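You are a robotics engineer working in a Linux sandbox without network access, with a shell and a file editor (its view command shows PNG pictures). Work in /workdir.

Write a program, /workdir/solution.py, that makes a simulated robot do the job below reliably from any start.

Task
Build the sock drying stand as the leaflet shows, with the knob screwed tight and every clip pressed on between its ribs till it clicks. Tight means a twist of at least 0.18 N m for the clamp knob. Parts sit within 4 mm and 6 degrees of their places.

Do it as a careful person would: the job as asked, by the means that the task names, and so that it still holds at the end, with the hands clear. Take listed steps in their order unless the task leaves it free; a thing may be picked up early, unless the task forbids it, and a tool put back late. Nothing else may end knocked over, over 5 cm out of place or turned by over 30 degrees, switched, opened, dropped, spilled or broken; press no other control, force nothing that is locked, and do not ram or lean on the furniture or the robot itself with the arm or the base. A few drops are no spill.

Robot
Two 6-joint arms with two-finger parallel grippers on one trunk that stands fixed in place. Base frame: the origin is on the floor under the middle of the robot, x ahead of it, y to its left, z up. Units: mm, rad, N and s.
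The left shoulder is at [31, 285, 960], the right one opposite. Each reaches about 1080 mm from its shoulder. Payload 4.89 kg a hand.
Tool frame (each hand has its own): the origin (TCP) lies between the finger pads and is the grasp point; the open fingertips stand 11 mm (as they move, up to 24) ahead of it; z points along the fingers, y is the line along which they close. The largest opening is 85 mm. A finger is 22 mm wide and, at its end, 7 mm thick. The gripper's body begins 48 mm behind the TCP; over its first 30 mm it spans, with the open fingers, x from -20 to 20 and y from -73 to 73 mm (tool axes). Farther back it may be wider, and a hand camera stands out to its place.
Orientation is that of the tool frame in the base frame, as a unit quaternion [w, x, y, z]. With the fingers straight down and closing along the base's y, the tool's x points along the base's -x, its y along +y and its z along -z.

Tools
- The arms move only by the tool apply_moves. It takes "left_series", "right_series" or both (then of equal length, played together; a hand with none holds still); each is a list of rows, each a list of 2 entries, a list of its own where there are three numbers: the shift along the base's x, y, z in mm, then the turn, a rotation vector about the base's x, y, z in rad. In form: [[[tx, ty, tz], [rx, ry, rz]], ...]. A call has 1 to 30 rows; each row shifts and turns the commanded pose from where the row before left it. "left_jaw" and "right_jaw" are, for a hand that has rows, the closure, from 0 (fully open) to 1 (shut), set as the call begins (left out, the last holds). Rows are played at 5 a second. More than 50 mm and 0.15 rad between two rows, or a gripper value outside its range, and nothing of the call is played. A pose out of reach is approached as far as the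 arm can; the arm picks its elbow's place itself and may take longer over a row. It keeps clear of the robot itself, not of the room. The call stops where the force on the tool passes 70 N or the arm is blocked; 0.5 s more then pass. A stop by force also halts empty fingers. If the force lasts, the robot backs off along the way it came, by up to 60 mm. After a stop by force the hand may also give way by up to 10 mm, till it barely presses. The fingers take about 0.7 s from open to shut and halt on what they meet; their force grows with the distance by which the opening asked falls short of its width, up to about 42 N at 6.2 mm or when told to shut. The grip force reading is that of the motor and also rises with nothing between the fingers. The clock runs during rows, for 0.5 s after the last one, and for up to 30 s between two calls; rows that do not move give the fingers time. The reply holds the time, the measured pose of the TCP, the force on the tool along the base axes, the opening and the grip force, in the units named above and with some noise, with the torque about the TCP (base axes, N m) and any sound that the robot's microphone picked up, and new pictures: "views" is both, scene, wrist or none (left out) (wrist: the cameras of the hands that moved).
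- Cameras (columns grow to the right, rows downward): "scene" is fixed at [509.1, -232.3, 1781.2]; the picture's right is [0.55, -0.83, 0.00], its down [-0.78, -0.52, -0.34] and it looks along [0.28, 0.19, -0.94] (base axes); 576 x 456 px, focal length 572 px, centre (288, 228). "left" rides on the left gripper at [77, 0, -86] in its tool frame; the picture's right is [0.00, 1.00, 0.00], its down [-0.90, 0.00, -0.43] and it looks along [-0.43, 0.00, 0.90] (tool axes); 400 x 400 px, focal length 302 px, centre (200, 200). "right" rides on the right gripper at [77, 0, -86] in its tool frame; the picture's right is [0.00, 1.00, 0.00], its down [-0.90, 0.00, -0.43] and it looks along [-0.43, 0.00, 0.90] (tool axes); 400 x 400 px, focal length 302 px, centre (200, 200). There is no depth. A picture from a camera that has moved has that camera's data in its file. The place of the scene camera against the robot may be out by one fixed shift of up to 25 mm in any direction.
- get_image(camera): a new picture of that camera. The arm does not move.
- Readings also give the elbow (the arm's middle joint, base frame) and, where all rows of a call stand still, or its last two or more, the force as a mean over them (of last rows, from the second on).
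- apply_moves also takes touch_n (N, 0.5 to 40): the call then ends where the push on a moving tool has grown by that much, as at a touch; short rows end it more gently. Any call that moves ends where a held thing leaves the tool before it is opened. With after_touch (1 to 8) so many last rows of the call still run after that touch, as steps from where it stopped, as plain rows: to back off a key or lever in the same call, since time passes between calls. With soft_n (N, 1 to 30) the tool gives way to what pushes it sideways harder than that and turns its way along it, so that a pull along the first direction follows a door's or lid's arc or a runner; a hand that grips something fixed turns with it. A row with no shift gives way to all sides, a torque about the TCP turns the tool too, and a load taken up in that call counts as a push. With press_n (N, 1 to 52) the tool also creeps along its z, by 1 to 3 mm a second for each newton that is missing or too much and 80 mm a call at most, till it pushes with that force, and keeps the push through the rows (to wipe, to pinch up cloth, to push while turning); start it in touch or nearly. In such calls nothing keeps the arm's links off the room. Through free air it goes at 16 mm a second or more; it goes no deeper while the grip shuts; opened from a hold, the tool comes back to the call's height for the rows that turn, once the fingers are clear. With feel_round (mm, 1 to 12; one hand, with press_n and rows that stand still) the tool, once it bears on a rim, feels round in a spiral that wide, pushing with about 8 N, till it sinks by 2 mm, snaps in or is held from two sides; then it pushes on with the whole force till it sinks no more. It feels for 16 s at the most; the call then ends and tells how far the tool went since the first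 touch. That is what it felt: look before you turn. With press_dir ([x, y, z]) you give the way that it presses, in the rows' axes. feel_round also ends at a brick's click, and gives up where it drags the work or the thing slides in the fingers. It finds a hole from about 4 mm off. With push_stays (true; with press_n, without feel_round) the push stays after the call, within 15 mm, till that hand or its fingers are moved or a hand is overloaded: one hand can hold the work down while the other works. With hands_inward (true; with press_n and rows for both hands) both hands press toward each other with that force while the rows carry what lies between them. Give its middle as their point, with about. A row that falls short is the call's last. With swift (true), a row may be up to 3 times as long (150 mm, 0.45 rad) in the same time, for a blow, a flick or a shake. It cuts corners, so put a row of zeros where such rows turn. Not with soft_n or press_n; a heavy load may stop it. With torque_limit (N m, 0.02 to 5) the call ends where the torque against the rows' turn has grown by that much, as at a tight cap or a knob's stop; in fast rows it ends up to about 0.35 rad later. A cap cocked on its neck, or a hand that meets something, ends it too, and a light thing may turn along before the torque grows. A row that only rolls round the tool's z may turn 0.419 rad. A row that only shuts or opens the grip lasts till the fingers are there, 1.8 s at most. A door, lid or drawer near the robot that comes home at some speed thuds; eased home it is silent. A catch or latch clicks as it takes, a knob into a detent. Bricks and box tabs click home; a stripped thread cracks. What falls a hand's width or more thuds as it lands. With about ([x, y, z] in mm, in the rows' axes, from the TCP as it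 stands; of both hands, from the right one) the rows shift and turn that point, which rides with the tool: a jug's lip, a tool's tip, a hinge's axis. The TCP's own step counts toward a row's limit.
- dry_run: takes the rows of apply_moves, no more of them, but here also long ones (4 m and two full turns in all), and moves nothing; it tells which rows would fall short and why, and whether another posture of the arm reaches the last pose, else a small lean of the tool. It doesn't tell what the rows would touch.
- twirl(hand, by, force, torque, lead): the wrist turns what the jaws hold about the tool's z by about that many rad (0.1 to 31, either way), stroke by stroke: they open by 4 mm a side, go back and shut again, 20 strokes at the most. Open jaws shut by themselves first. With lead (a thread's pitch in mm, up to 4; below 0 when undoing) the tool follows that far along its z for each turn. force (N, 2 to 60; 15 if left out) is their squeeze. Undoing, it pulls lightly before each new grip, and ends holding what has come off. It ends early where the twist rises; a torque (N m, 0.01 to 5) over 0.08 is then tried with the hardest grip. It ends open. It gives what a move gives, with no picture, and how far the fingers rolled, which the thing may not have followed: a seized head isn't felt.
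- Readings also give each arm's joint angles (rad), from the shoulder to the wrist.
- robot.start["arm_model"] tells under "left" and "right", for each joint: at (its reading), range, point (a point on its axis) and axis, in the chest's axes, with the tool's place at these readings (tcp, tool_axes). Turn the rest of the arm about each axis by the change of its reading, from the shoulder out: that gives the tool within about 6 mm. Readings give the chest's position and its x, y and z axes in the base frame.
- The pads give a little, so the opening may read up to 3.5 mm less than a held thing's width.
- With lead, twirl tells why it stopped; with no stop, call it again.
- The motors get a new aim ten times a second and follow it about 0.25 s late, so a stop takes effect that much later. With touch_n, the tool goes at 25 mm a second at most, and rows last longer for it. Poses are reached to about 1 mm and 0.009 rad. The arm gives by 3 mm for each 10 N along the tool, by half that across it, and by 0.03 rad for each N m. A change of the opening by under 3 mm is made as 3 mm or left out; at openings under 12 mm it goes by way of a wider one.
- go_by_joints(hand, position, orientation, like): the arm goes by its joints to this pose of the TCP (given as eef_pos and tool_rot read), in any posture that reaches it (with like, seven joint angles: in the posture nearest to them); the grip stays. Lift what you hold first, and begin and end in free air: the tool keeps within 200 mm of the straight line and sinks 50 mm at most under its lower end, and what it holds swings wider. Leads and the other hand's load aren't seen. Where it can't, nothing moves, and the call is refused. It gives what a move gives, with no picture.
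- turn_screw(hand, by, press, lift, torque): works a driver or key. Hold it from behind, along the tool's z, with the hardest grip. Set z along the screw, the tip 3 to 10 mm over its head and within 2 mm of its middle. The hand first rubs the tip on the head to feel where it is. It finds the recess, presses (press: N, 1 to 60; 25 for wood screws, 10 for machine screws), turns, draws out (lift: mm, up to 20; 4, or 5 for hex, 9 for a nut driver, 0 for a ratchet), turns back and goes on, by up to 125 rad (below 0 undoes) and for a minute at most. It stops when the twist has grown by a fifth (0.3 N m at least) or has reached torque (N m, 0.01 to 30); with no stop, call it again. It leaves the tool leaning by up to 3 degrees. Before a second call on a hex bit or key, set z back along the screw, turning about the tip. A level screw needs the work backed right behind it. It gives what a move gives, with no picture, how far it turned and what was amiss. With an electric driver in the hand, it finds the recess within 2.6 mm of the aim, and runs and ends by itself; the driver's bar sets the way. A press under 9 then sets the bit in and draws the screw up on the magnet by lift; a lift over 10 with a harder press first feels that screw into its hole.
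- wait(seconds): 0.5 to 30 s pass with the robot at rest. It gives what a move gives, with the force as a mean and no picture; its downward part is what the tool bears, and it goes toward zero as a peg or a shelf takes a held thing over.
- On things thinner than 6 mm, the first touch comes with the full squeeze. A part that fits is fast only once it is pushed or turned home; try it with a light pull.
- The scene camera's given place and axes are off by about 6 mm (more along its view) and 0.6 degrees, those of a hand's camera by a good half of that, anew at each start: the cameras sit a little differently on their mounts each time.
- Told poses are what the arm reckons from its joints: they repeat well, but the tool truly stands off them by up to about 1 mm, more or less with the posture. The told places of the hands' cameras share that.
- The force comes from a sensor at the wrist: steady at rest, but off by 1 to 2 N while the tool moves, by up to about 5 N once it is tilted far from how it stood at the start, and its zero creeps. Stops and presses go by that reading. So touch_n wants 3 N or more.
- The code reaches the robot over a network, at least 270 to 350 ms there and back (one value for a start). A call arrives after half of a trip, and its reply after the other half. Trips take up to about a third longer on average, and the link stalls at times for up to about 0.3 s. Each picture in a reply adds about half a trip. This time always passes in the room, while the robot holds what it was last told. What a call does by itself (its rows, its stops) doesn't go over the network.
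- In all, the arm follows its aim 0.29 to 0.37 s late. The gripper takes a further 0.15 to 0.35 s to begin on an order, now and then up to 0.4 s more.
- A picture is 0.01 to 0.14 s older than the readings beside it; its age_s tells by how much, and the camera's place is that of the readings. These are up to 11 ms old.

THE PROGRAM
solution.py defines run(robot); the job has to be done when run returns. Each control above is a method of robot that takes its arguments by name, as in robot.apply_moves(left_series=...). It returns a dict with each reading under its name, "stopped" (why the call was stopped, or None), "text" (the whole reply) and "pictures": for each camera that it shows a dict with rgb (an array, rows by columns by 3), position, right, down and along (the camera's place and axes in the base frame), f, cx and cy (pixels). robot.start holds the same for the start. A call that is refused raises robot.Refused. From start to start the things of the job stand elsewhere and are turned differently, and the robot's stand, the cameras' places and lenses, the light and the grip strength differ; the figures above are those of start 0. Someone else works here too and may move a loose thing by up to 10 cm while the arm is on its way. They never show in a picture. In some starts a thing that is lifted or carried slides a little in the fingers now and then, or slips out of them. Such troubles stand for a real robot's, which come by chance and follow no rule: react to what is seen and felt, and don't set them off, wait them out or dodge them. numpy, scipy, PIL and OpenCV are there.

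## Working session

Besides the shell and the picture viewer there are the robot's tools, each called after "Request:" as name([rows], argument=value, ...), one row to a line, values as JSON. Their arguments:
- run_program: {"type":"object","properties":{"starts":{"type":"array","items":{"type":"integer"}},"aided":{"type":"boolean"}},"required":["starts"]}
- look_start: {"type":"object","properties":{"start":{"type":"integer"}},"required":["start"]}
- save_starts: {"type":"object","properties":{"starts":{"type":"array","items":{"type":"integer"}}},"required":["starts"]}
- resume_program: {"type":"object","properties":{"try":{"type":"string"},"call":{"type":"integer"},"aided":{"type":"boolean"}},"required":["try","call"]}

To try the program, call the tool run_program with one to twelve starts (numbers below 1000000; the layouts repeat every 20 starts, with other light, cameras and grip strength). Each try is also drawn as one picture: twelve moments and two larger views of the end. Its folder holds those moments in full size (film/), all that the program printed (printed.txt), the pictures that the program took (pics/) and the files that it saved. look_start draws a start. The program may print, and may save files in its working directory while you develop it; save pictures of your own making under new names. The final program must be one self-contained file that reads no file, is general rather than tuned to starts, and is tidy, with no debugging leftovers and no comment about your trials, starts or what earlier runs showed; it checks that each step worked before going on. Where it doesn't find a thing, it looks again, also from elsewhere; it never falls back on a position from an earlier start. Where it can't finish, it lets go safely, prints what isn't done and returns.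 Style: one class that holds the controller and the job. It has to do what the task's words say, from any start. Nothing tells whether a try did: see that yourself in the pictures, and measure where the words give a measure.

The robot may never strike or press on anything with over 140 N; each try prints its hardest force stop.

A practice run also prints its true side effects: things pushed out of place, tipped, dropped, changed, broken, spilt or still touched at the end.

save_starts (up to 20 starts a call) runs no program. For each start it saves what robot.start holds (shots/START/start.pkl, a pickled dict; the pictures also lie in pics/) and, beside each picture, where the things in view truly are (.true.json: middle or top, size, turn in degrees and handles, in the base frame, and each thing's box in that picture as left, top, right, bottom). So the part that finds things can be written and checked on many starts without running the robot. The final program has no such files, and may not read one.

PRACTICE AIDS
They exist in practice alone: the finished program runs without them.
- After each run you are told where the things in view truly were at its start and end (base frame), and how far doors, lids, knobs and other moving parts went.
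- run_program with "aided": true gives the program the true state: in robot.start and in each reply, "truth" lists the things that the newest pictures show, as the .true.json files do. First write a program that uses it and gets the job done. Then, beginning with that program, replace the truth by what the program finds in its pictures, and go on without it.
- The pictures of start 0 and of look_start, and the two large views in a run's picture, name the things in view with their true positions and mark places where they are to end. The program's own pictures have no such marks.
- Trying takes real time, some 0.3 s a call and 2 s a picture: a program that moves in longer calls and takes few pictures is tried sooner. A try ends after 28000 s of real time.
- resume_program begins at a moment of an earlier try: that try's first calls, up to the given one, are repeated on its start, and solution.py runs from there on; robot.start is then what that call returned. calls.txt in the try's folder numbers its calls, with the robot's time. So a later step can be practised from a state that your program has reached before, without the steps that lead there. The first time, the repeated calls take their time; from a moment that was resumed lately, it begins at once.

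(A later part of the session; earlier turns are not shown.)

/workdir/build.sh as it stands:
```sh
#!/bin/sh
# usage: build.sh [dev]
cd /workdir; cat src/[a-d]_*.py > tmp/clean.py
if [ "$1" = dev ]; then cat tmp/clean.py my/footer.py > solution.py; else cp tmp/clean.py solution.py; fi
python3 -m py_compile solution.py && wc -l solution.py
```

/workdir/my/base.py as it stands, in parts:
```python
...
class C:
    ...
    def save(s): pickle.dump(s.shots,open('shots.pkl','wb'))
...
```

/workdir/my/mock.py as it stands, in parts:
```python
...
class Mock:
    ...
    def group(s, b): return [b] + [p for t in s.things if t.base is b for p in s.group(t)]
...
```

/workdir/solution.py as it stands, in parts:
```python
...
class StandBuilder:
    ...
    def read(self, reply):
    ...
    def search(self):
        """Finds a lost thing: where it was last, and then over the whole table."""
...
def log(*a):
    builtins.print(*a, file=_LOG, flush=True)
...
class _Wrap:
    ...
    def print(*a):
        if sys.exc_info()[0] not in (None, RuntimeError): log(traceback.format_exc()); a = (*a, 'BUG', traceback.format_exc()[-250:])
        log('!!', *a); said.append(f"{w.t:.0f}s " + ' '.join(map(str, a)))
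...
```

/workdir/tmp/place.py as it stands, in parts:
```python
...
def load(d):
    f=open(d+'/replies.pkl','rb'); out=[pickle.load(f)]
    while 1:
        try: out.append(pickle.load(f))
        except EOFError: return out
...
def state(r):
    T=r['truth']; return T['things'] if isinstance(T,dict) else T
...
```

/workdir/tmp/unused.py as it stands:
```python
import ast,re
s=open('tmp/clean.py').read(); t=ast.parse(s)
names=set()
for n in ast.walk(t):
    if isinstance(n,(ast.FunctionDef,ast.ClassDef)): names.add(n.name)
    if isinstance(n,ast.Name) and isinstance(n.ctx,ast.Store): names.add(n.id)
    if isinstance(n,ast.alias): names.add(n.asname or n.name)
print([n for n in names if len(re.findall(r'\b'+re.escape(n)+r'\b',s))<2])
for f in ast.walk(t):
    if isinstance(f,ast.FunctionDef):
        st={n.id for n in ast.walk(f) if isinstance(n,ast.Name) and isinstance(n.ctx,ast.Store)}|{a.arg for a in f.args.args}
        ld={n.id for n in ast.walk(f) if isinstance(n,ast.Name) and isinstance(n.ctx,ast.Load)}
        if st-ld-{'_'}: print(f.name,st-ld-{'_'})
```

```bash
cd /workdir && sed -n '/def knob_hand/,/the course of the job/p' src/d_job.py
```

```text
    def knob_hand(self, knob):
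        """Gives the nearer hand, its pose round the knob at the start of a stroke, and its pose square to the knob."""
        arm = min(self.arms, key=lambda arm: apart(arm.base, knob.pose[:3, 3]) - 30 * (arm is self.busy))
        arm.grasp = next(grasp for grasp in grasps("knob", np.eye(4), -np.inf) if grasp.final)
        tools = [pose(knob.pose[:3, 3] + 4.5 * Z, (heading_of(knob.pose) + k * QUARTER) * Z) @ arm.grasp.pose
                 for k in range(4)]
        tool, joints = min(zip(tools, solve(arm, tools)), key=lambda pair: np.nan_to_num(abs(pair[1][5]), nan=9))
        self.use(arm)
        return arm, tool @ pose(rotation=(-SWING - arm.mirror[1] * joints[5]) * Z), tool

    def tighten(self):
        """Screws the knob down stroke by stroke, till it resists with the twist that is wanted."""
        knob = self.of_kind("knob")[0]
        arm, tool, _ = self.knob_hand(knob)
        opening = arm.grasp.width + SLACK
        self.travel(arm, shifted(tool, 45 * Z), opening, look=False)
        if self.feel_along(arm, tool) > 3:
            raise RuntimeError("the fingers do not get round the knob")
        for _ in range(10):
            idle = self.reply[f"{arm.name}_wrist_torque"][2]
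            self.move(arm, opening=0)
            if abs(arm.opening - arm.grasp.width) > 6:
                break
            sink = -Z * min(PITCH * SWING / np.pi, (inverse(knob.base.pose) @ knob.pose)[2, 3] - 216)
            tool, knob.pose = shifted(tool, sink), shifted(knob.pose, sink)
            self.tight = self.stroke(arm, tool, idle)
            if self.tight:    # the twist has turned the pole in its socket, so it is turned back
                self.ease_round(arm, tool, -0.08, idle)
                break
            self.move(arm, opening=opening)
            self.roll(arm, tool, -2 * SWING, ROW_ROLL)
        heading = heading_of(arm.tool @ inverse(arm.grasp.pose))
        view = self.release(arm)
        if not self.tight:
            raise RuntimeError("the knob does not get tight")
        self.square_up(knob)
        self.see_stand(view)
        knob.pose = pose(knob.pose[:3, 3], heading * Z)

    def roll(self, arm, tool, by, step, **options):
        """Rolls the wrist, at most to the end of a stroke that began at tool.  Gives how far it went."""
        start = arm.mirror[1] * arm.joints[5]
        end = np.clip(start + by, -SWING, SWING)
        angles = np.linspace(start, end, int(abs(end - start) / step + 0.999) + 1) + SWING
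        self.move(arm, [tool @ pose(rotation=angle * Z) for angle in angles], **options)
        return arm.mirror[1] * arm.joints[5] - start

    def stroke(self, arm, tool, idle):
        """Turns the gripped knob by one stroke, in small steps near the thread's end or after a stop.

        Tells whether it then holds the twist, with the hand at rest.
        """
        twist, small_steps = 0.0, 0
        for _ in range(45):
            if arm.mirror[1] * arm.joints[5] > SWING - 0.1:
                break
            free_run, before = 2 * np.pi * THREAD / PITCH - 1.5 - self.screwed, twist
            gently = small_steps > 0 or twist > 0.1 or free_run < 0.3
            if gently:
                self.screwed += self.roll(arm, tool, 0.13 if twist > 0.05 else 0.26, 0.13, still=2)
            else:
                self.screwed += self.roll(arm, tool, free_run, ROW_ROLL, torque_limit=TIGHT)
            twist = self.reply[f"{arm.name}_wrist_torque"][2] - idle
            if gently and self.screwed > 25 and (twist > TIGHT or 0.21 < twist < before + 0.02):
                return True
            small_steps = 2 if self.reply["stopped"] else small_steps - 1
        return False

    def ease_round(self, arm, tool, by, idle):
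        """Turns the stand's top by the tight knob, within the pole's play: only till it first resists."""
        steps = int(abs(by) / 0.017) + 1
        for _ in range(steps):
            self.roll(arm, tool, by / steps, ROW_ROLL, still=2)
            if np.sign(by) * (self.reply[f"{arm.name}_wrist_torque"][2] - idle) > 0.025:
                break

    def square_up(self, knob):
        """The tight knob has pressed the hub and the arms level."""
        for part in self.built(*PLAY):
            height = PLAY[part.kind][0]
            level = pose(placed(part.pose, height * Z) - height * Z, heading_of(part.pose) * Z)
            self.displace(part, level @ inverse(part.pose))
        knob.pose = knob.base.pose @ pose(216 * Z)

    def inspect(self):
        """Looks the finished stand over: a clip that is gone has to be found, and a top that is askew put right."""
        view = self.look_at(middle_of(self.of_kind("hub")[0]), 250)
        if view and self.see_stand(view):
            for clip in self.of_kind(*CLIPS):
                if not self.shows_seated(view, clip):
                    clip.base = None
                    self.lose(clip)
            if not self.lost and self.straightenings < 3 and ASKEW[0] < abs(self.askew()) < ASKEW[1]:
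                self.straighten(self.askew())
                return
        self.inspected = not self.lost

    def askew(self):
        """The turn of the stand's top off the site's heading, midway between its outer clips that stray most."""
        ways = np.array([(clip.pose - self.of_kind("knob")[0].pose)[:3, 3] for clip in self.of_kind("yellow")])
        turns = off_square(np.arctan2(ways[:, 1], ways[:, 0]) - heading_of(self.site))
        return (turns.min() + turns.max()) / 2

    def straighten(self, askew):
        """Turns the stand's top back by its knob, so that its arms lie along the foot's axes."""
        self.straightenings += 1
        knob = self.of_kind("knob")[0]
        arm, start, tool = self.knob_hand(knob)
        before = knob.pose
        if not self.see_stand(self.travel(arm, shifted(tool, 45 * Z), arm.grasp.width + SLACK)):
            raise RuntimeError("the stand does not show under the hand")
        start, tool = (shifted(at, (knob.pose - before)[:3, 3]) for at in (start, tool))
        if self.feel_along(arm, shifted(tool, 30 * Z), tool) > 3:
            raise RuntimeError("the fingers do not get round the knob")
        idle = self.reply[f"{arm.name}_wrist_torque"][2]
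        self.move(arm, opening=arm.grasp.width - 3)
        self.ease_round(arm, start, 0.8 * askew, idle)
        self.release(arm)

    # ------------------------------------------------------------------------ the course of the job
```

```bash
cd /workdir && export OPENBLAS_NUM_THREADS=1 && cat > tmp/kn.py <<'E'
import sys,glob,re,numpy as np
runs=sys.argv[1:]; sys.argv=sys.argv[:1]
exec(open('tmp/place.py').read().split('for run in')[0])
for d in [d for run in runs for d in sorted(glob.glob(f'runs/{run}_start*'))]:
    rs=load(d); L=open(d+'/log.txt').read().split('\n')
    i=next(k for k,l in enumerate(L) if l.startswith('tighten')); j=next(k for k in range(i,len(L)) if 'stroke' in L[k] and 'True' in L[k])
    n0=int(re.match(r'\s+#(\d+)',L[j-1]).group(1)); tz=re.search(r'Tz(\S+)',L[j-1]).group(1); out=[]
    for r in rs[n0:]:
        if r.get('pictures') and r.get('truth'):
            T={t['name'].split()[-1]:t for t in state(r)}
            if 'knob' in T and 'pole' in T: out.append(int((T['knob']['yaw']-T['pole']['yaw'])%360))
    print(d[-3:],'twist',tz,'knob-pole: first',out[:3],'last',out[-3:],'range',min(out),max(out))
E
timeout 500 python tmp/kn.py 027; ./build.sh && python tmp/unused.py; cp -r src tmp/src_028; cp solution.py tmp/final_028.py; grep -c "^class " solution.py; grep -n "open(\|pickle\|truth\|import os" solution.py | head
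```

```text
447 twist 0.31 knob-pole: first [123, 123, 123] last [123, 123, 123] range 123 123
448 twist 0.31 knob-pole: first [170, 170, 170] last [171, 171, 171] range 170 171
449 twist 0.27 knob-pole: first [165, 165, 165] last [165, 165, 165] range 164 165
450 twist 0.33 knob-pole: first [83, 83, 83] last [83, 83, 83] range 82 83
451 twist 0.26 knob-pole: first [36, 36, 36] last [37, 37, 37] range 36 37
452 twist 0.28 knob-pole: first [158, 158, 158] last [158, 158, 158] range 158 159
453 twist 0.29 knob-pole: first [350, 350, 350] last [350, 351, 351] range 350 351
454 twist 0.32 knob-pole: first [122, 122, 122] last [123, 122, 122] range 122 123
455 twist 0.3 knob-pole: first [77, 77, 77] last [78, 78, 78] range 77 78
456 twist 0.28 knob-pole: first [53, 53, 53] last [53, 54, 54] range 53 54
457 twist 0.3 knob-pole: first [172, 172, 172] last [173, 172, 172] range 172 173
458 twist 0.28 knob-pole: first [347, 347, 347] last [347, 347, 347] range 346 347
2079 solution.py
['__init__', 'run']
hold {'beyond', 'limit', 'final', 'toward', 'angles', 'cost', 'camera', 'closing', 'bite', 'width'}
1
```

Request:
run_program(starts=[512,513,514,515,516,517,518,519,520,521,522,523])

```text
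start 512: the program ran to its end; ended at 922 s after 293 calls; force stops 0; side effects: none; picture: runs/028_start512/film.png
truly, at the start (base frame, mm): stand foot middle [740.0, -21.0, 762.0], turned 79.0 degrees; square pole middle [698.0, 390.0, 753.0], turned 91.0 degrees; arm hub middle [957.0, 5.0, 752.0], turned -23.0 degrees; stand arm middle [875.0, 176.0, 746.0], turned 32.0 degrees; stand arm middle [995.0, 454.0, 746.0], turned -90.0 degrees; stand arm middle [622.0, 350.0, 746.0], turned -76.0 degrees; stand arm middle [780.0, 335.0, 746.0], turned -63.0 degrees; clamp knob middle [735.0, -298.0, 751.0], turned -73.0 degrees; blue sock clip middle [757.0, -196.0, 748.0], turned -54.0 degrees; blue sock clip middle [842.0, -213.0, 748.0], turned -107.0 degrees; blue sock clip middle [818.0, -299.0, 766.0], turned -89.0 degrees; blue sock clip middle [840.0, -399.0, 766.0], turned -113.0 degrees; yellow sock clip middle [934.0, -165.0, 766.0], turned -120.0 degrees; yellow sock clip middle [1001.0, -169.0, 766.0], turned -75.0 degrees; yellow sock clip middle [984.0, -281.0, 748.0], turned -14.0 degrees; yellow sock clip middle [954.0, -382.0, 766.0], turned -110.0 degrees
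truly, at the end (base frame, mm): stand foot middle [723.0, -47.0, 762.0], turned 77.0 degrees; square pole middle [723.0, -47.0, 868.0], turned 167.0 degrees; arm hub middle [723.0, -47.0, 942.0], turned -13.0 degrees; stand arm middle [803.0, -66.0, 952.0], turned -13.0 degrees; stand arm middle [643.0, -28.0, 952.0], turned 167.0 degrees; stand arm middle [705.0, -126.0, 953.0], turned -103.0 degrees; stand arm middle [741.0, 32.0, 952.0], turned 77.0 degrees; clamp knob middle [723.0, -47.0, 979.0], turned -135.0 degrees; blue sock clip middle [739.0, 23.0, 946.0], turned -103.0 degrees; blue sock clip middle [653.0, -30.0, 946.0], turned -14.0 degrees; blue sock clip middle [793.0, -63.0, 947.0], turned -14.0 degrees; blue sock clip middle [707.0, -117.0, 947.0], turned -104.0 degrees; yellow sock clip middle [752.0, 78.0, 946.0], turned -103.0 degrees; yellow sock clip middle [598.0, -18.0, 946.0], turned -13.0 degrees; yellow sock clip middle [848.0, -76.0, 947.0], turned 166.0 degrees; yellow sock clip middle [694.0, -172.0, 947.0], turned -103.0 degrees
Setback: the foot is not where it was.
The stand is built.

start 513: the program ran to its end; ended at 820 s after 262 calls; force stops 0; side effects: none; picture: runs/028_start513/film.png
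truly, at the start (base frame, mm): stand foot middle [821.0, 80.0, 762.0], turned 61.0 degrees; square pole middle [645.0, 308.0, 753.0], turned 84.0 degrees; arm hub middle [763.0, -92.0, 752.0], turned 67.0 degrees; stand arm middle [763.0, 494.0, 746.0], turned -81.0 degrees; stand arm middle [819.0, 325.0, 762.0], turned -90.0 degrees; stand arm middle [864.0, 325.0, 762.0], turned -90.0 degrees; stand arm middle [1018.0, 336.0, 746.0], turned 89.0 degrees; clamp knob middle [726.0, -272.0, 751.0], turned 131.0 degrees; blue sock clip middle [893.0, -87.0, 748.0], turned 65.0 degrees; blue sock clip middle [852.0, -225.0, 766.0], turned -73.0 degrees; blue sock clip middle [846.0, -299.0, 748.0], turned -122.0 degrees; blue sock clip middle [800.0, -396.0, 766.0], turned -69.0 degrees; yellow sock clip middle [922.0, -181.0, 766.0], turned -117.0 degrees; yellow sock clip middle [942.0, -246.0, 766.0], turned -96.0 degrees; yellow sock clip middle [1031.0, -276.0, 766.0], turned -85.0 degrees; yellow sock clip middle [976.0, -368.0, 748.0], turned 7.0 degrees
truly, at the end (base frame, mm): stand foot middle [717.0, -60.0, 762.0], turned 77.0 degrees; square pole middle [717.0, -60.0, 867.0], turned 167.0 degrees; arm hub middle [716.0, -60.0, 942.0], turned 77.0 degrees; stand arm middle [796.0, -80.0, 952.0], turned -14.0 degrees; stand arm middle [734.0, 20.0, 952.0], turned 78.0 degrees; stand arm middle [698.0, -140.0, 952.0], turned -103.0 degrees; stand arm middle [636.0, -42.0, 952.0], turned 167.0 degrees; clamp knob middle [717.0, -60.0, 979.0], turned 153.0 degrees; blue sock clip middle [700.0, -130.0, 946.0], turned 78.0 degrees; blue sock clip middle [786.0, -77.0, 946.0], turned -14.0 degrees; blue sock clip middle [732.0, 10.0, 946.0], turned -103.0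 degrees; blue sock clip middle [646.0, -44.0, 947.0], turned -13.0 degrees; yellow sock clip middle [744.0, 65.0, 946.0], turned -102.0 degrees; yellow sock clip middle [688.0, -185.0, 946.0], turned -103.0 degrees; yellow sock clip middle [591.0, -31.0, 947.0], turned -13.0 degrees; yellow sock clip middle [841.0, -91.0, 946.0], turned -13.0 degrees
The stand is built.

start 514: the program ran to its end; ended at 886 s after 278 calls; force stops 0; side effects: none; picture: runs/028_start514/film.png
truly, at the start (base frame, mm): stand foot middle [753.0, -15.0, 762.0], turned 97.0 degrees; square pole middle [701.0, 430.0, 753.0], turned 74.0 degrees; arm hub middle [669.0, -319.0, 752.0], turned -74.0 degrees; stand arm middle [800.0, 205.0, 746.0], turned -33.0 degrees; stand arm middle [878.0, 415.0, 762.0], turned -92.0 degrees; stand arm middle [964.0, 240.0, 746.0], turned -137.0 degrees; stand arm middle [1099.0, 283.0, 746.0], turned 177.0 degrees; clamp knob middle [698.0, -203.0, 751.0], turned 58.0 degrees; blue sock clip middle [948.0, -94.0, 748.0], turned -8.0 degrees; blue sock clip middle [791.0, -234.0, 766.0], turned -121.0 degrees; blue sock clip middle [953.0, -206.0, 766.0], turned -112.0 degrees; blue sock clip middle [741.0, -388.0, 766.0], turned -111.0 degrees; yellow sock clip middle [830.0, -177.0, 766.0], turned -82.0 degrees; yellow sock clip middle [889.0, -231.0, 766.0], turned -83.0 degrees; yellow sock clip middle [1065.0, -274.0, 766.0], turned -101.0 degrees; yellow sock clip middle [927.0, -359.0, 748.0], turned -22.0 degrees
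truly, at the end (base frame, mm): stand foot middle [714.0, -28.0, 762.0], turned 77.0 degrees; square pole middle [714.0, -28.0, 867.0], turned -104.0 degrees; arm hub middle [714.0, -29.0, 942.0], turned -13.0 degrees; stand arm middle [732.0, 51.0, 952.0], turned 78.0 degrees; stand arm middle [695.0, -108.0, 952.0], turned -104.0 degrees; stand arm middle [794.0, -47.0, 952.0], turned -12.0 degrees; stand arm middle [635.0, -10.0, 952.0], turned 167.0 degrees; clamp knob middle [714.0, -28.0, 979.0], turned 114.0 degrees; blue sock clip middle [785.0, -45.0, 946.0], turned -13.0 degrees; blue sock clip middle [730.0, 41.0, 946.0], turned -102.0 degrees; blue sock clip middle [644.0, -12.0, 947.0], turned 167.0 degrees; blue sock clip middle [697.0, -99.0, 946.0], turned -103.0 degrees; yellow sock clip middle [684.0, -153.0, 946.0], turned -104.0 degrees; yellow sock clip middle [742.0, 96.0, 946.0], turned -103.0 degrees; yellow sock clip middle [839.0, -57.0, 946.0], turned 167.0 degrees; yellow sock clip middle [590.0, 1.0, 946.0], turned -13.0 degrees
Setback: the blue slipped out of the hand.
Setback: the arm slipped out of the hand.
The stand is built.

start 515: the program ran to its end; ended at 783 s after 249 calls; force stops 0; side effects: none; picture: runs/028_start515/film.png
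truly, at the start (base frame, mm): stand foot middle [857.0, -79.0, 762.0], turned -102.0 degrees; square pole middle [680.0, 261.0, 753.0], turned 95.0 degrees; arm hub middle [1017.0, -300.0, 752.0], turned -90.0 degrees; stand arm middle [844.0, 167.0, 746.0], turned -76.0 degrees; stand arm middle [847.0, 324.0, 762.0], turned -84.0 degrees; stand arm middle [891.0, 328.0, 762.0], turned -84.0 degrees; stand arm middle [961.0, 158.0, 746.0], turned 69.0 degrees; clamp knob middle [702.0, -413.0, 751.0], turned -166.0 degrees; blue sock clip middle [844.0, -218.0, 766.0], turned -91.0 degrees; blue sock clip middle [757.0, -271.0, 748.0], turned 149.0 degrees; blue sock clip middle [793.0, -346.0, 766.0], turned -90.0 degrees; blue sock clip middle [812.0, -460.0, 748.0], turned 74.0 degrees; yellow sock clip middle [946.0, -234.0, 766.0], turned -84.0 degrees; yellow sock clip middle [918.0, -275.0, 766.0], turned -105.0 degrees; yellow sock clip middle [911.0, -339.0, 748.0], turned 64.0 degrees; yellow sock clip middle [903.0, -461.0, 748.0], turned 71.0 degrees
truly, at the end (base frame, mm): stand foot middle [739.0, -62.0, 762.0], turned -103.0 degrees; square pole middle [740.0, -62.0, 867.0], turned 167.0 degrees; arm hub middle [740.0, -62.0, 942.0], turned -103.0 degrees; stand arm middle [820.0, -81.0, 952.0], turned -13.0 degrees; stand arm middle [757.0, 18.0, 952.0], turned 78.0 degrees; stand arm middle [722.0, -142.0, 952.0], turned -102.0 degrees; stand arm middle [660.0, -43.0, 952.0], turned 167.0 degrees; clamp knob middle [740.0, -62.0, 979.0], turned -119.0 degrees; blue sock clip middle [755.0, 8.0, 946.0], turned -102.0 degrees; blue sock clip middle [670.0, -45.0, 947.0], turned 166.0 degrees; blue sock clip middle [724.0, -132.0, 946.0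], turned -102.0 degrees; blue sock clip middle [810.0, -79.0, 947.0], turned 168.0 degrees; yellow sock clip middle [767.0, 63.0, 946.0], turned -102.0 degrees; yellow sock clip middle [712.0, -187.0, 946.0], turned -102.0 degrees; yellow sock clip middle [615.0, -32.0, 946.0], turned 166.0 degrees; yellow sock clip middle [865.0, -91.0, 947.0], turned 168.0 degrees
Setback: the stand is not where it was.
The stand is built.

start 516: the program ran to its end; ended at 802 s after 260 calls; force stops 0; side effects: none; picture: runs/028_start516/film.png
truly, at the start (base frame, mm): stand foot middle [768.0, -37.0, 762.0], turned 15.0 degrees; square pole middle [675.0, 254.0, 753.0], turned 86.0 degrees; arm hub middle [665.0, -408.0, 752.0], turned 140.0 degrees; stand arm middle [773.0, 372.0, 762.0], turned -111.0 degrees; stand arm middle [663.0, 471.0, 746.0], turned -111.0 degrees; stand arm middle [984.0, 345.0, 746.0], turned -104.0 degrees; stand arm middle [923.0, 161.0, 746.0], turned 120.0 degrees; clamp knob middle [722.0, -218.0, 751.0], turned -105.0 degrees; blue sock clip middle [933.0, -126.0, 766.0], turned -87.0 degrees; blue sock clip middle [796.0, -207.0, 766.0], turned -78.0 degrees; blue sock clip middle [764.0, -320.0, 766.0], turned -99.0 degrees; blue sock clip middle [806.0, -373.0, 766.0], turned -60.0 degrees; yellow sock clip middle [889.0, -172.0, 766.0], turned -100.0 degrees; yellow sock clip middle [963.0, -239.0, 766.0], turned -110.0 degrees; yellow sock clip middle [884.0, -281.0, 748.0], turned 150.0 degrees; yellow sock clip middle [991.0, -335.0, 748.0], turned -83.0 degrees
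truly, at the end (base frame, mm): stand foot middle [716.0, -45.0, 762.0], turned -14.0 degrees; square pole middle [716.0, -46.0, 867.0], turned 167.0 degrees; arm hub middle [716.0, -46.0, 942.0], turned 167.0 degrees; stand arm middle [697.0, -125.0, 952.0], turned -103.0 degrees; stand arm middle [636.0, -27.0, 952.0], turned 167.0 degrees; stand arm middle [796.0, -65.0, 952.0], turned -13.0 degrees; stand arm middle [734.0, 34.0, 952.0], turned 77.0 degrees; clamp knob middle [716.0, -46.0, 979.0], turned -134.0 degrees; blue sock clip middle [646.0, -29.0, 946.0], turned -13.0 degrees; blue sock clip middle [732.0, 24.0, 946.0], turned -102.0 degrees; blue sock clip middle [699.0, -115.0, 946.0], turned -103.0 degrees; blue sock clip middle [786.0, -63.0, 947.0], turned -13.0 degrees; yellow sock clip middle [687.0, -170.0, 946.0], turned -104.0 degrees; yellow sock clip middle [744.0, 79.0, 946.0], turned -103.0 degrees; yellow sock clip middle [591.0, -17.0, 946.0], turned 167.0 degrees; yellow sock clip middle [841.0, -76.0, 947.0], turned 167.0 degrees
Setback: the yellow slipped out of the hand.
Setback: the yellow slipped out of the hand.
The stand is built.

start 517: the program ran to its end; ended at 932 s after 299 calls; force stops 0; side effects: none; picture: runs/028_start517/film.png
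truly, at the start (base frame, mm): stand foot middle [884.0, 171.0, 762.0], turned 23.0 degrees; square pole middle [651.0, 491.0, 753.0], turned 96.0 degrees; arm hub middle [722.0, 124.0, 752.0], turned -88.0 degrees; stand arm middle [777.0, 481.0, 762.0], turned -52.0 degrees; stand arm middle [827.0, 359.0, 746.0], turned -163.0 degrees; stand arm middle [848.0, 536.0, 762.0], turned -52.0 degrees; stand arm middle [884.0, 563.0, 762.0], turned -52.0 degrees; clamp knob middle [762.0, -114.0, 751.0], turned -4.0 degrees; blue sock clip middle [818.0, -51.0, 766.0], turned -89.0 degrees; blue sock clip middle [715.0, -33.0, 766.0], turned -63.0 degrees; blue sock clip middle [734.0, -190.0, 748.0], turned -58.0 degrees; blue sock clip middle [782.0, -254.0, 766.0], turned -71.0 degrees; yellow sock clip middle [881.0, -27.0, 766.0], turned -111.0 degrees; yellow sock clip middle [957.0, -24.0, 766.0], turned -107.0 degrees; yellow sock clip middle [932.0, -131.0, 748.0], turned -171.0 degrees; yellow sock clip middle [1021.0, -144.0, 766.0], turned -66.0 degrees
truly, at the end (base frame, mm): stand foot middle [712.0, -31.0, 762.0], turned -13.0 degrees; square pole middle [712.0, -31.0, 867.0], turned 168.0 degrees; arm hub middle [712.0, -31.0, 942.0], turned -103.0 degrees; stand arm middle [693.0, -111.0, 952.0], turned -103.0 degrees; stand arm middle [633.0, -12.0, 952.0], turned 166.0 degrees; stand arm middle [731.0, 49.0, 952.0], turned 77.0 degrees; stand arm middle [791.0, -50.0, 952.0], turned -13.0 degrees; clamp knob middle [712.0, -31.0, 979.0], turned 62.0 degrees; blue sock clip middle [729.0, 39.0, 947.0], turned -103.0 degrees; blue sock clip middle [695.0, -101.0, 946.0], turned -104.0 degrees; blue sock clip middle [642.0, -14.0, 946.0],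 turned -13.0 degrees; blue sock clip middle [782.0, -48.0, 946.0], turned -12.0 degrees; yellow sock clip middle [682.0, -156.0, 946.0], turned -103.0 degrees; yellow sock clip middle [741.0, 94.0, 947.0], turned -103.0 degrees; yellow sock clip middle [836.0, -60.0, 946.0], turned 167.0 degrees; yellow sock clip middle [588.0, -1.0, 946.0], turned -13.0 degrees
The stand is built.

start 518: the program ran to its end; ended at 798 s after 258 calls; force stops 0; side effects: none; picture: runs/028_start518/film.png
truly, at the start (base frame, mm): stand foot middle [764.0, 12.0, 762.0], turned -104.0 degrees; square pole middle [678.0, 381.0, 753.0], turned 70.0 degrees; arm hub middle [688.0, -158.0, 752.0], turned -8.0 degrees; stand arm middle [859.0, 189.0, 746.0], turned 156.0 degrees; stand arm middle [825.0, 379.0, 762.0], turned -106.0 degrees; stand arm middle [868.0, 366.0, 762.0], turned -106.0 degrees; stand arm middle [912.0, 354.0, 762.0], turned -106.0 degrees; clamp knob middle [732.0, -294.0, 751.0], turned 104.0 degrees; blue sock clip middle [925.0, -64.0, 766.0], turned -88.0 degrees; blue sock clip middle [883.0, -183.0, 766.0], turned -87.0 degrees; blue sock clip middle [843.0, -263.0, 766.0], turned -71.0 degrees; blue sock clip middle [802.0, -316.0, 766.0], turned -59.0 degrees; yellow sock clip middle [921.0, -132.0, 766.0], turned -111.0 degrees; yellow sock clip middle [1019.0, -211.0, 766.0], turned -87.0 degrees; yellow sock clip middle [1018.0, -302.0, 766.0], turned -55.0 degrees; yellow sock clip middle [795.0, -408.0, 748.0], turned -124.0 degrees
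truly, at the end (base frame, mm): stand foot middle [716.0, -56.0, 762.0], turned -103.0 degrees; square pole middle [716.0, -56.0, 867.0], turned 167.0 degrees; arm hub middle [716.0, -56.0, 942.0], turned 77.0 degrees; stand arm middle [796.0, -75.0, 952.0], turned -14.0 degrees; stand arm middle [637.0, -36.0, 952.0], turned 166.0 degrees; stand arm middle [735.0, 24.0, 952.0], turned 77.0 degrees; stand arm middle [698.0, -135.0, 952.0], turned -103.0 degrees; clamp knob middle [716.0, -56.0, 979.0], turned 63.0 degrees; blue sock clip middle [646.0, -38.0, 946.0], turned -14.0 degrees; blue sock clip middle [733.0, 15.0, 947.0], turned -103.0 degrees; blue sock clip middle [700.0, -125.0, 946.0], turned -103.0 degrees; blue sock clip middle [786.0, -72.0, 946.0], turned -13.0 degrees; yellow sock clip middle [745.0, 69.0, 947.0], turned -103.0 degrees; yellow sock clip middle [592.0, -25.0, 946.0], turned -13.0 degrees; yellow sock clip middle [687.0, -180.0, 946.0], turned -103.0 degrees; yellow sock clip middle [841.0, -86.0, 946.0], turned -13.0 degrees
Setback: the arm slipped out of the hand.
Setback: the arm slipped out of the hand.
The stand is built.

start 519: the program ran to its end; ended at 798 s after 262 calls; force stops 0; side effects: none; picture: runs/028_start519/film.png
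truly, at the start (base frame, mm): stand foot middle [777.0, 97.0, 762.0], turned -131.0 degrees; square pole middle [665.0, 387.0, 753.0], turned 106.0 degrees; arm hub middle [857.0, -80.0, 752.0], turned 156.0 degrees; stand arm middle [803.0, 514.0, 746.0], turned 171.0 degrees; stand arm middle [850.0, 266.0, 746.0], turned -8.0 degrees; stand arm middle [893.0, 378.0, 762.0], turned -90.0 degrees; stand arm middle [938.0, 378.0, 762.0], turned -90.0 degrees; clamp knob middle [661.0, -199.0, 751.0], turned 57.0 degrees; blue sock clip middle [940.0, -120.0, 766.0], turned -80.0 degrees; blue sock clip middle [826.0, -214.0, 766.0], turned -118.0 degrees; blue sock clip middle [730.0, -308.0, 766.0], turned -73.0 degrees; blue sock clip middle [840.0, -295.0, 766.0], turned -107.0 degrees; yellow sock clip middle [976.0, -186.0, 766.0], turned -65.0 degrees; yellow sock clip middle [908.0, -241.0, 766.0], turned -100.0 degrees; yellow sock clip middle [1047.0, -242.0, 766.0], turned -113.0 degrees; yellow sock clip middle [797.0, -409.0, 766.0], turned -123.0 degrees
truly, at the end (base frame, mm): stand foot middle [716.0, -45.0, 762.0], turned -103.0 degrees; square pole middle [716.0, -45.0, 867.0], turned 167.0 degrees; arm hub middle [716.0, -45.0, 942.0], turned 166.0 degrees; stand arm middle [636.0, -26.0, 952.0], turned 167.0 degrees; stand arm middle [795.0, -64.0, 952.0], turned -13.0 degrees; stand arm middle [735.0, 34.0, 952.0], turned 77.0 degrees; stand arm middle [696.0, -125.0, 952.0], turned -103.0 degrees; clamp knob middle [716.0, -45.0, 979.0], turned 20.0 degrees; blue sock clip middle [699.0, -115.0, 947.0], turned -103.0 degrees; blue sock clip middle [786.0, -62.0, 947.0], turned -13.0 degrees; blue sock clip middle [646.0, -28.0, 946.0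], turned -14.0 degrees; blue sock clip middle [732.0, 25.0, 946.0], turned -103.0 degrees; yellow sock clip middle [591.0, -16.0, 946.0], turned -13.0 degrees; yellow sock clip middle [745.0, 79.0, 946.0], turned -103.0 degrees; yellow sock clip middle [840.0, -75.0, 946.0], turned 167.0 degrees; yellow sock clip middle [686.0, -170.0, 947.0], turned -104.0 degrees
Setback: the fingers did not get the pole.
The stand is built.

start 520: the program ran to its end; ended at 915 s after 319 calls; force stops 0; side effects: none; picture: runs/028_start520/film.png
truly, at the start (base frame, mm): stand foot middle [884.0, -57.0, 762.0], turned -145.0 degrees; square pole middle [690.0, 296.0, 753.0], turned 89.0 degrees; arm hub middle [685.0, -123.0, 752.0], turned 87.0 degrees; stand arm middle [799.0, 325.0, 762.0], turned -94.0 degrees; stand arm middle [799.0, 145.0, 746.0], turned 54.0 degrees; stand arm middle [1078.0, 207.0, 746.0], turned 80.0 degrees; stand arm middle [998.0, 355.0, 749.0], turned 81.0 degrees; clamp knob middle [674.0, -350.0, 751.0], turned 107.0 degrees; blue sock clip middle [851.0, -239.0, 766.0], turned -65.0 degrees; blue sock clip middle [747.0, -287.0, 766.0], turned -81.0 degrees; blue sock clip middle [752.0, -365.0, 766.0], turned -68.0 degrees; blue sock clip middle [750.0, -435.0, 748.0], turned -6.0 degrees; yellow sock clip middle [922.0, -276.0, 766.0], turned -92.0 degrees; yellow sock clip middle [956.0, -235.0, 766.0], turned -107.0 degrees; yellow sock clip middle [975.0, -344.0, 766.0], turned -67.0 degrees; yellow sock clip middle [925.0, -413.0, 748.0], turned -178.0 degrees
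truly, at the end (base frame, mm): stand foot middle [728.0, -61.0, 762.0], turned -103.0 degrees; square pole middle [728.0, -61.0, 867.0], turned 167.0 degrees; arm hub middle [728.0, -62.0, 942.0], turned 77.0 degrees; stand arm middle [711.0, -141.0, 952.0], turned -102.0 degrees; stand arm middle [748.0, 18.0, 952.0], turned 77.0 degrees; stand arm middle [808.0, -80.0, 952.0], turned -13.0 degrees; stand arm middle [649.0, -42.0, 952.0], turned 166.0 degrees; clamp knob middle [728.0, -61.0, 979.0], turned 63.0 degrees; blue sock clip middle [799.0, -78.0, 946.0], turned -13.0 degrees; blue sock clip middle [713.0, -132.0, 946.0], turned -104.0 degrees; blue sock clip middle [659.0, -44.0, 946.0], turned -14.0 degrees; blue sock clip middle [745.0, 9.0, 947.0], turned -103.0 degrees; yellow sock clip middle [701.0, -186.0, 946.0], turned -103.0 degrees; yellow sock clip middle [758.0, 63.0, 947.0], turned -103.0 degrees; yellow sock clip middle [853.0, -91.0, 946.0], turned -13.0 degrees; yellow sock clip middle [604.0, -31.0, 946.0], turned 166.0 degrees
The stand is built.

start 521: the program ran to its end; ended at 743 s after 249 calls; force stops 0; side effects: none; picture: runs/028_start521/film.png
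truly, at the start (base frame, mm): stand foot middle [818.0, -15.0, 762.0], turned 49.0 degrees; square pole middle [672.0, 286.0, 753.0], turned 102.0 degrees; arm hub middle [674.0, -211.0, 752.0], turned -136.0 degrees; stand arm middle [1094.0, 392.0, 746.0], turned -113.0 degrees; stand arm middle [844.0, 317.0, 762.0], turned -94.0 degrees; stand arm middle [738.0, 200.0, 746.0], turned -91.0 degrees; stand arm middle [878.0, 221.0, 746.0], turned 13.0 degrees; clamp knob middle [702.0, -377.0, 751.0], turned 156.0 degrees; blue sock clip middle [823.0, -214.0, 766.0], turned -76.0 degrees; blue sock clip middle [798.0, -296.0, 748.0], turned 114.0 degrees; blue sock clip middle [851.0, -410.0, 766.0], turned -75.0 degrees; blue sock clip middle [850.0, -450.0, 766.0], turned -93.0 degrees; yellow sock clip middle [936.0, -203.0, 766.0], turned -116.0 degrees; yellow sock clip middle [959.0, -293.0, 766.0], turned -94.0 degrees; yellow sock clip middle [867.0, -356.0, 766.0], turned -90.0 degrees; yellow sock clip middle [973.0, -475.0, 766.0], turned -111.0 degrees
truly, at the end (base frame, mm): stand foot middle [717.0, -42.0, 762.0], turned 77.0 degrees; square pole middle [716.0, -42.0, 867.0], turned 168.0 degrees; arm hub middle [716.0, -42.0, 942.0], turned -103.0 degrees; stand arm middle [796.0, -60.0, 952.0], turned -13.0 degrees; stand arm middle [698.0, -121.0, 952.0], turned -102.0 degrees; stand arm middle [735.0, 38.0, 952.0], turned 77.0 degrees; stand arm middle [637.0, -23.0, 952.0], turned 167.0 degrees; clamp knob middle [716.0, -42.0, 979.0], turned -162.0 degrees; blue sock clip middle [787.0, -58.0, 947.0], turned -13.0 degrees; blue sock clip middle [733.0, 28.0, 946.0], turned -103.0 degrees; blue sock clip middle [647.0, -25.0, 947.0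], turned -13.0 degrees; blue sock clip middle [700.0, -112.0, 946.0], turned -103.0 degrees; yellow sock clip middle [746.0, 83.0, 946.0], turned -103.0 degrees; yellow sock clip middle [592.0, -12.0, 946.0], turned -13.0 degrees; yellow sock clip middle [688.0, -167.0, 946.0], turned -103.0 degrees; yellow sock clip middle [841.0, -71.0, 947.0], turned 167.0 degrees
The stand is built.

start 522: the program ran to its end; ended at 829 s after 273 calls; force stops 0; side effects: none; picture: runs/028_start522/film.png
truly, at the start (base frame, mm): stand foot middle [707.0, 79.0, 762.0], turned 70.0 degrees; square pole middle [639.0, 330.0, 753.0], turned 93.0 degrees; arm hub middle [753.0, -93.0, 752.0], turned 43.0 degrees; stand arm middle [901.0, 378.0, 762.0], turned -85.0 degrees; stand arm middle [779.0, 423.0, 746.0], turned -62.0 degrees; stand arm middle [794.0, 287.0, 746.0], turned 16.0 degrees; stand arm middle [914.0, 176.0, 746.0], turned -179.0 degrees; clamp knob middle [694.0, -198.0, 751.0], turned -97.0 degrees; blue sock clip middle [794.0, -187.0, 766.0], turned -112.0 degrees; blue sock clip middle [837.0, -112.0, 766.0], turned -83.0 degrees; blue sock clip middle [799.0, -253.0, 748.0], turned -78.0 degrees; blue sock clip middle [759.0, -367.0, 766.0], turned -64.0 degrees; yellow sock clip middle [918.0, -172.0, 766.0], turned -70.0 degrees; yellow sock clip middle [931.0, -242.0, 766.0], turned -108.0 degrees; yellow sock clip middle [998.0, -240.0, 766.0], turned -122.0 degrees; yellow sock clip middle [952.0, -326.0, 748.0], turned 137.0 degrees
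truly, at the end (base frame, mm): stand foot middle [720.0, 4.0, 762.0], turned 77.0 degrees; square pole middle [720.0, 4.0, 867.0], turned 167.0 degrees; arm hub middle [719.0, 4.0, 942.0], turned -14.0 degrees; stand arm middle [700.0, -76.0, 952.0], turned -103.0 degrees; stand arm middle [738.0, 83.0, 952.0], turned 77.0 degrees; stand arm middle [799.0, -16.0, 952.0], turned -13.0 degrees; stand arm middle [640.0, 23.0, 952.0], turned 167.0 degrees; clamp knob middle [719.0, 4.0, 979.0], turned -161.0 degrees; blue sock clip middle [703.0, -66.0, 946.0], turned -102.0 degrees; blue sock clip middle [649.0, 20.0, 946.0], turned -13.0 degrees; blue sock clip middle [736.0, 74.0, 946.0], turned -102.0 degrees; blue sock clip middle [790.0, -13.0, 947.0], turned -13.0 degrees; yellow sock clip middle [690.0, -121.0, 946.0], turned -103.0 degrees; yellow sock clip middle [748.0, 128.0, 946.0], turned -103.0 degrees; yellow sock clip middle [595.0, 33.0, 946.0], turned -13.0 degrees; yellow sock clip middle [844.0, -26.0, 947.0], turned 166.0 degrees
Setback: the fingers did not get the knob.
The stand is built.

start 523: the program ran to its end; ended at 746 s after 243 calls; force stops 0; side effects: none; picture: runs/028_start523/film.png
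truly, at the start (base frame, mm): stand foot middle [851.0, 27.0, 762.0], turned 155.0 degrees; square pole middle [704.0, 412.0, 753.0], turned 98.0 degrees; arm hub middle [852.0, -454.0, 752.0], turned -72.0 degrees; stand arm middle [827.0, 431.0, 762.0], turned -92.0 degrees; stand arm middle [872.0, 430.0, 762.0], turned -92.0 degrees; stand arm middle [973.0, 301.0, 746.0], turned -88.0 degrees; stand arm middle [836.0, 276.0, 746.0], turned 89.0 degrees; clamp knob middle [719.0, -204.0, 751.0], turned -78.0 degrees; blue sock clip middle [814.0, -179.0, 766.0], turned -114.0 degrees; blue sock clip middle [843.0, -232.0, 766.0], turned -123.0 degrees; blue sock clip middle [813.0, -282.0, 766.0], turned -110.0 degrees; blue sock clip middle [908.0, -284.0, 766.0], turned -86.0 degrees; yellow sock clip middle [892.0, -160.0, 766.0], turned -118.0 degrees; yellow sock clip middle [970.0, -216.0, 748.0], turned 112.0 degrees; yellow sock clip middle [1027.0, -306.0, 766.0], turned -56.0 degrees; yellow sock clip middle [913.0, -349.0, 766.0], turned -122.0 degrees
truly, at the end (base frame, mm): stand foot middle [762.0, -3.0, 762.0], turned 167.0 degrees; square pole middle [762.0, -3.0, 867.0], turned 167.0 degrees; arm hub middle [762.0, -3.0, 942.0], turned -13.0 degrees; stand arm middle [779.0, 77.0, 952.0], turned 78.0 degrees; stand arm middle [743.0, -82.0, 952.0], turned -103.0 degrees; stand arm middle [842.0, -22.0, 952.0], turned -13.0 degrees; stand arm middle [683.0, 17.0, 952.0], turned 166.0 degrees; clamp knob middle [762.0, -3.0, 979.0], turned -113.0 degrees; blue sock clip middle [692.0, 14.0, 946.0], turned -13.0 degrees; blue sock clip middle [745.0, -73.0, 946.0], turned -103.0 degrees; blue sock clip middle [777.0, 67.0, 946.0], turned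 -103.0 degrees; blue sock clip middle [832.0, -20.0, 947.0], turned -12.0 degrees; yellow sock clip middle [789.0, 122.0, 946.0], turned -101.0 degrees; yellow sock clip middle [887.0, -33.0, 947.0], turned 167.0 degrees; yellow sock clip middle [638.0, 27.0, 946.0], turned -13.0 degrees; yellow sock clip middle [733.0, -127.0, 946.0], turned -102.0 degrees
Setback: the fingers did not get the knob.
The stand is built.
```

```bash
cd /workdir && cmp solution.py tmp/final_028.py && echo "solution.py = final_028" && cat > tmp/m028.py <<'E'
import numpy as np
# start: foot xy, foot yaw, yellow (x, y, z, yaw), blue (x, y, z, yaw)   (copied from the run's reply)
D={
512:((723,-47),77,[(752,78,946,-103),(598,-18,946,-13),(848,-76,947,166),(694,-172,947,-103)],[(739,23,946,-103),(653,-30,946,-14),(793,-63,947,-14),(707,-117,947,-104)]),
513:((717,-60),77,[(744,65,946,-102),(688,-185,946,-103),(591,-31,947,-13),(841,-91,946,-13)],[(700,-130,946,78),(786,-77,946,-14),(732,10,946,-103),(646,-44,947,-13)]),
514:((714,-28),77,[(684,-153,946,-104),(742,96,946,-103),(839,-57,946,167),(590,1,946,-13)],[(785,-45,946,-13),(730,41,946,-102),(644,-12,947,167),(697,-99,946,-103)]),
515:((739,-62),-103,[(767,63,946,-102),(712,-187,946,-102),(615,-32,946,166),(865,-91,947,168)],[(755,8,946,-102),(670,-45,947,166),(724,-132,946,-102),(810,-79,947,168)]),
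516:((716,-45),-14,[(687,-170,946,-104),(744,79,946,-103),(591,-17,946,167),(841,-76,947,167)],[(646,-29,946,-13),(732,24,946,-102),(699,-115,946,-103),(786,-63,947,-13)]),
517:((712,-31),-13,[(682,-156,946,-103),(741,94,947,-103),(836,-60,946,167),(588,-1,946,-13)],[(729,39,947,-103),(695,-101,946,-104),(642,-14,946,-13),(782,-48,946,-12)]),
518:((716,-56),-103,[(745,69,947,-103),(592,-25,946,-13),(687,-180,946,-103),(841,-86,946,-13)],[(646,-38,946,-14),(733,15,947,-103),(700,-125,946,-103),(786,-72,946,-13)]),
519:((716,-45),-103,[(591,-16,946,-13),(745,79,946,-103),(840,-75,946,167),(686,-170,947,-104)],[(699,-115,947,-103),(786,-62,947,-13),(646,-28,946,-14),(732,25,946,-103)]),
520:((728,-61),-103,[(701,-186,946,-103),(758,63,947,-103),(853,-91,946,-13),(604,-31,946,166)],[(799,-78,946,-13),(713,-132,946,-104),(659,-44,946,-14),(745,9,947,-103)]),
521:((717,-42),77,[(746,83,946,-103),(592,-12,946,-13),(688,-167,946,-103),(841,-71,947,167)],[(787,-58,947,-13),(733,28,946,-103),(647,-25,947,-13),(700,-112,946,-103)]),
522:((720,4),77,[(690,-121,946,-103),(748,128,946,-103),(595,33,946,-13),(844,-26,947,166)],[(703,-66,946,-102),(649,20,946,-13),(736,74,946,-102),(790,-13,947,-13)]),
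523:((762,-3),167,[(789,122,946,-101),(887,-33,947,167),(638,27,946,-13),(733,-127,946,-102)],[(692,14,946,-13),(745,-73,946,-103),(777,67,946,-103),(832,-20,947,-12)])}
w=lambda a:(a+45)%90-45
for s,(f,y,Y,B) in D.items():
    out=[]
    for P,R in ((np.array(Y,float),128.4),(np.array(B,float),72.4)):
        v=P[:,:2]-f; a=np.degrees(np.arctan2(v[:,1],v[:,0]))-y
        e=np.sqrt((np.hypot(*v.T)-R)**2+(R*np.radians(w(a)))**2+(P[:,2]-946.5)**2)
        out.append(f"worst {e.max():.1f} mm {np.abs(w(P[:,3]-y)).max():.0f} deg, on {len(set(np.round(a/90).astype(int)%4))} arms")
    print(s,'yellow',out[0],'| blue',out[1])
E
python tmp/m028.py; cat runs/028_start*/printed.txt | sort | uniq -c; grep -l slipped runs/028_start*/printed.txt
python - <<'E'
from PIL import Image
import glob
fs=sorted(glob.glob('/workdir/runs/028_start*/film/11_*.png'))
M=Image.new('RGB',(4*384,3*304))
for k,f in enumerate(fs): M.paste(Image.open(f).convert('RGB').resize((384,304)),(k%4*384,k//4*304))
M.save('/workdir/tmp/end028.png'); print(len(fs))
E
```

```text
solution.py = final_028
512 yellow worst 0.5 mm 1 deg, on 4 arms | blue worst 1.0 mm 1 deg, on 4 arms
513 yellow worst 2.4 mm 1 deg, on 4 arms | blue worst 1.8 mm 1 deg, on 4 arms
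514 yellow worst 1.5 mm 1 deg, on 4 arms | blue worst 1.6 mm 1 deg, on 4 arms
515 yellow worst 2.0 mm 1 deg, on 4 arms | blue worst 1.8 mm 1 deg, on 4 arms
516 yellow worst 3.2 mm 1 deg, on 4 arms | blue worst 2.0 mm 2 deg, on 4 arms
517 yellow worst 1.7 mm 0 deg, on 4 arms | blue worst 1.0 mm 1 deg, on 4 arms
518 yellow worst 2.4 mm 0 deg, on 4 arms | blue worst 1.9 mm 1 deg, on 4 arms
519 yellow worst 1.7 mm 1 deg, on 4 arms | blue worst 1.0 mm 1 deg, on 4 arms
520 yellow worst 2.0 mm 1 deg, on 4 arms | blue worst 1.8 mm 1 deg, on 4 arms
521 yellow worst 1.2 mm 0 deg, on 4 arms | blue worst 1.0 mm 0 deg, on 4 arms
522 yellow worst 1.7 mm 1 deg, on 4 arms | blue worst 1.0 mm 1 deg, on 4 arms
523 yellow worst 2.0 mm 2 deg, on 4 arms | blue worst 1.5 mm 1 deg, on 4 arms
      3 Setback: the arm slipped out of the hand.
      1 Setback: the blue slipped out of the hand.
      2 Setback: the fingers did not get the knob.
      1 Setback: the fingers did not get the pole.
      1 Setback: the foot is not where it was.
      1 Setback: the stand is not where it was.
      2 Setback: the yellow slipped out of the hand.
     12 The stand is built.
runs/028_start514/printed.txt
runs/028_start516/printed.txt
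runs/028_start518/printed.txt
12
```

View /workdir/tmp/end028.png

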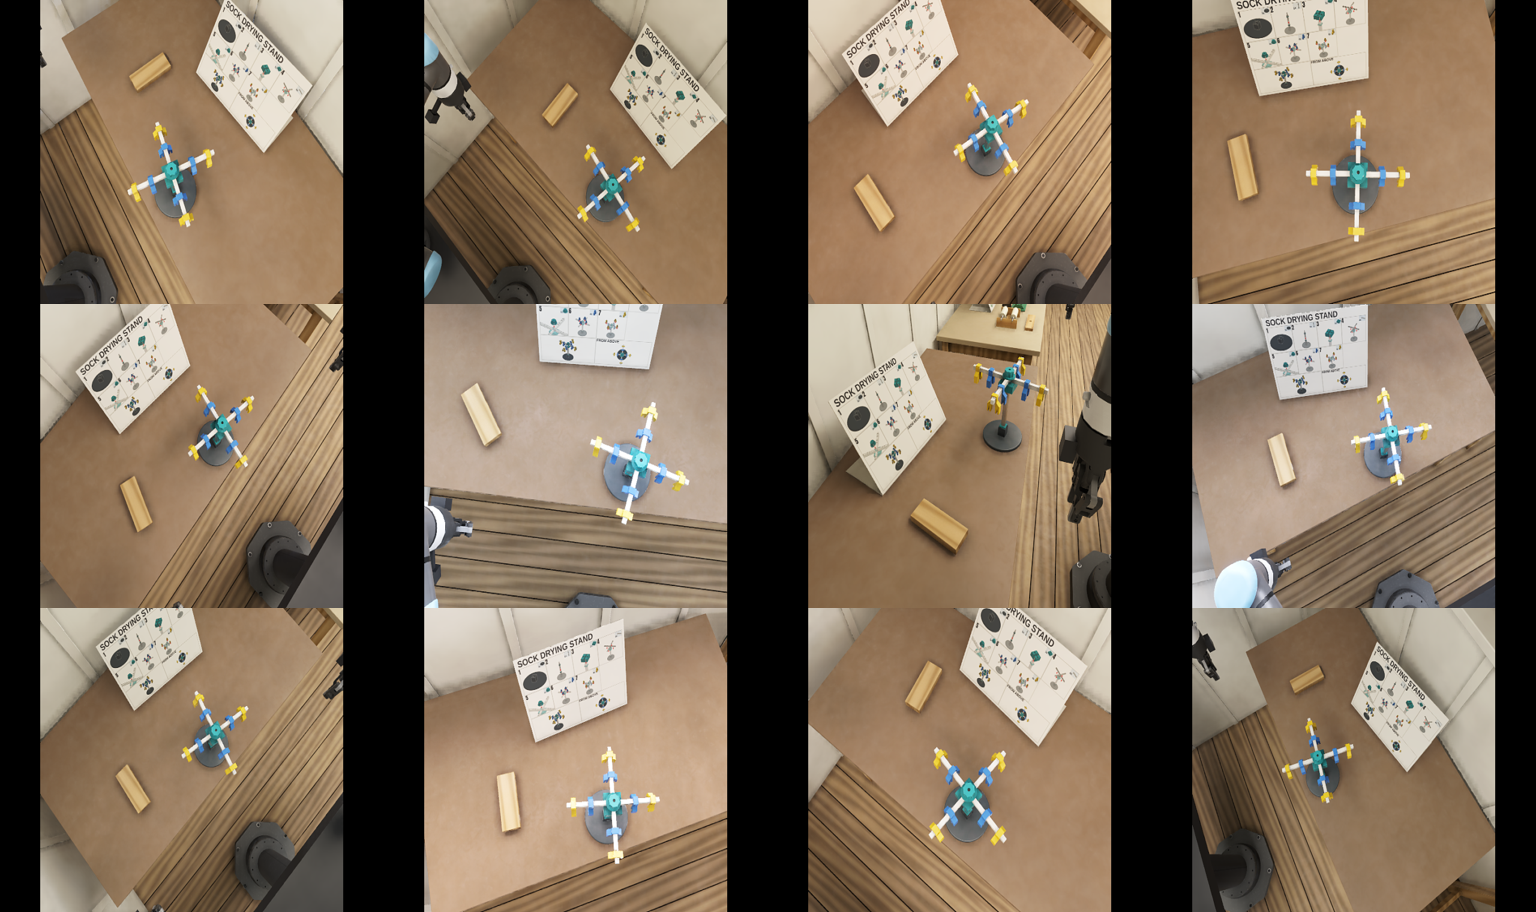

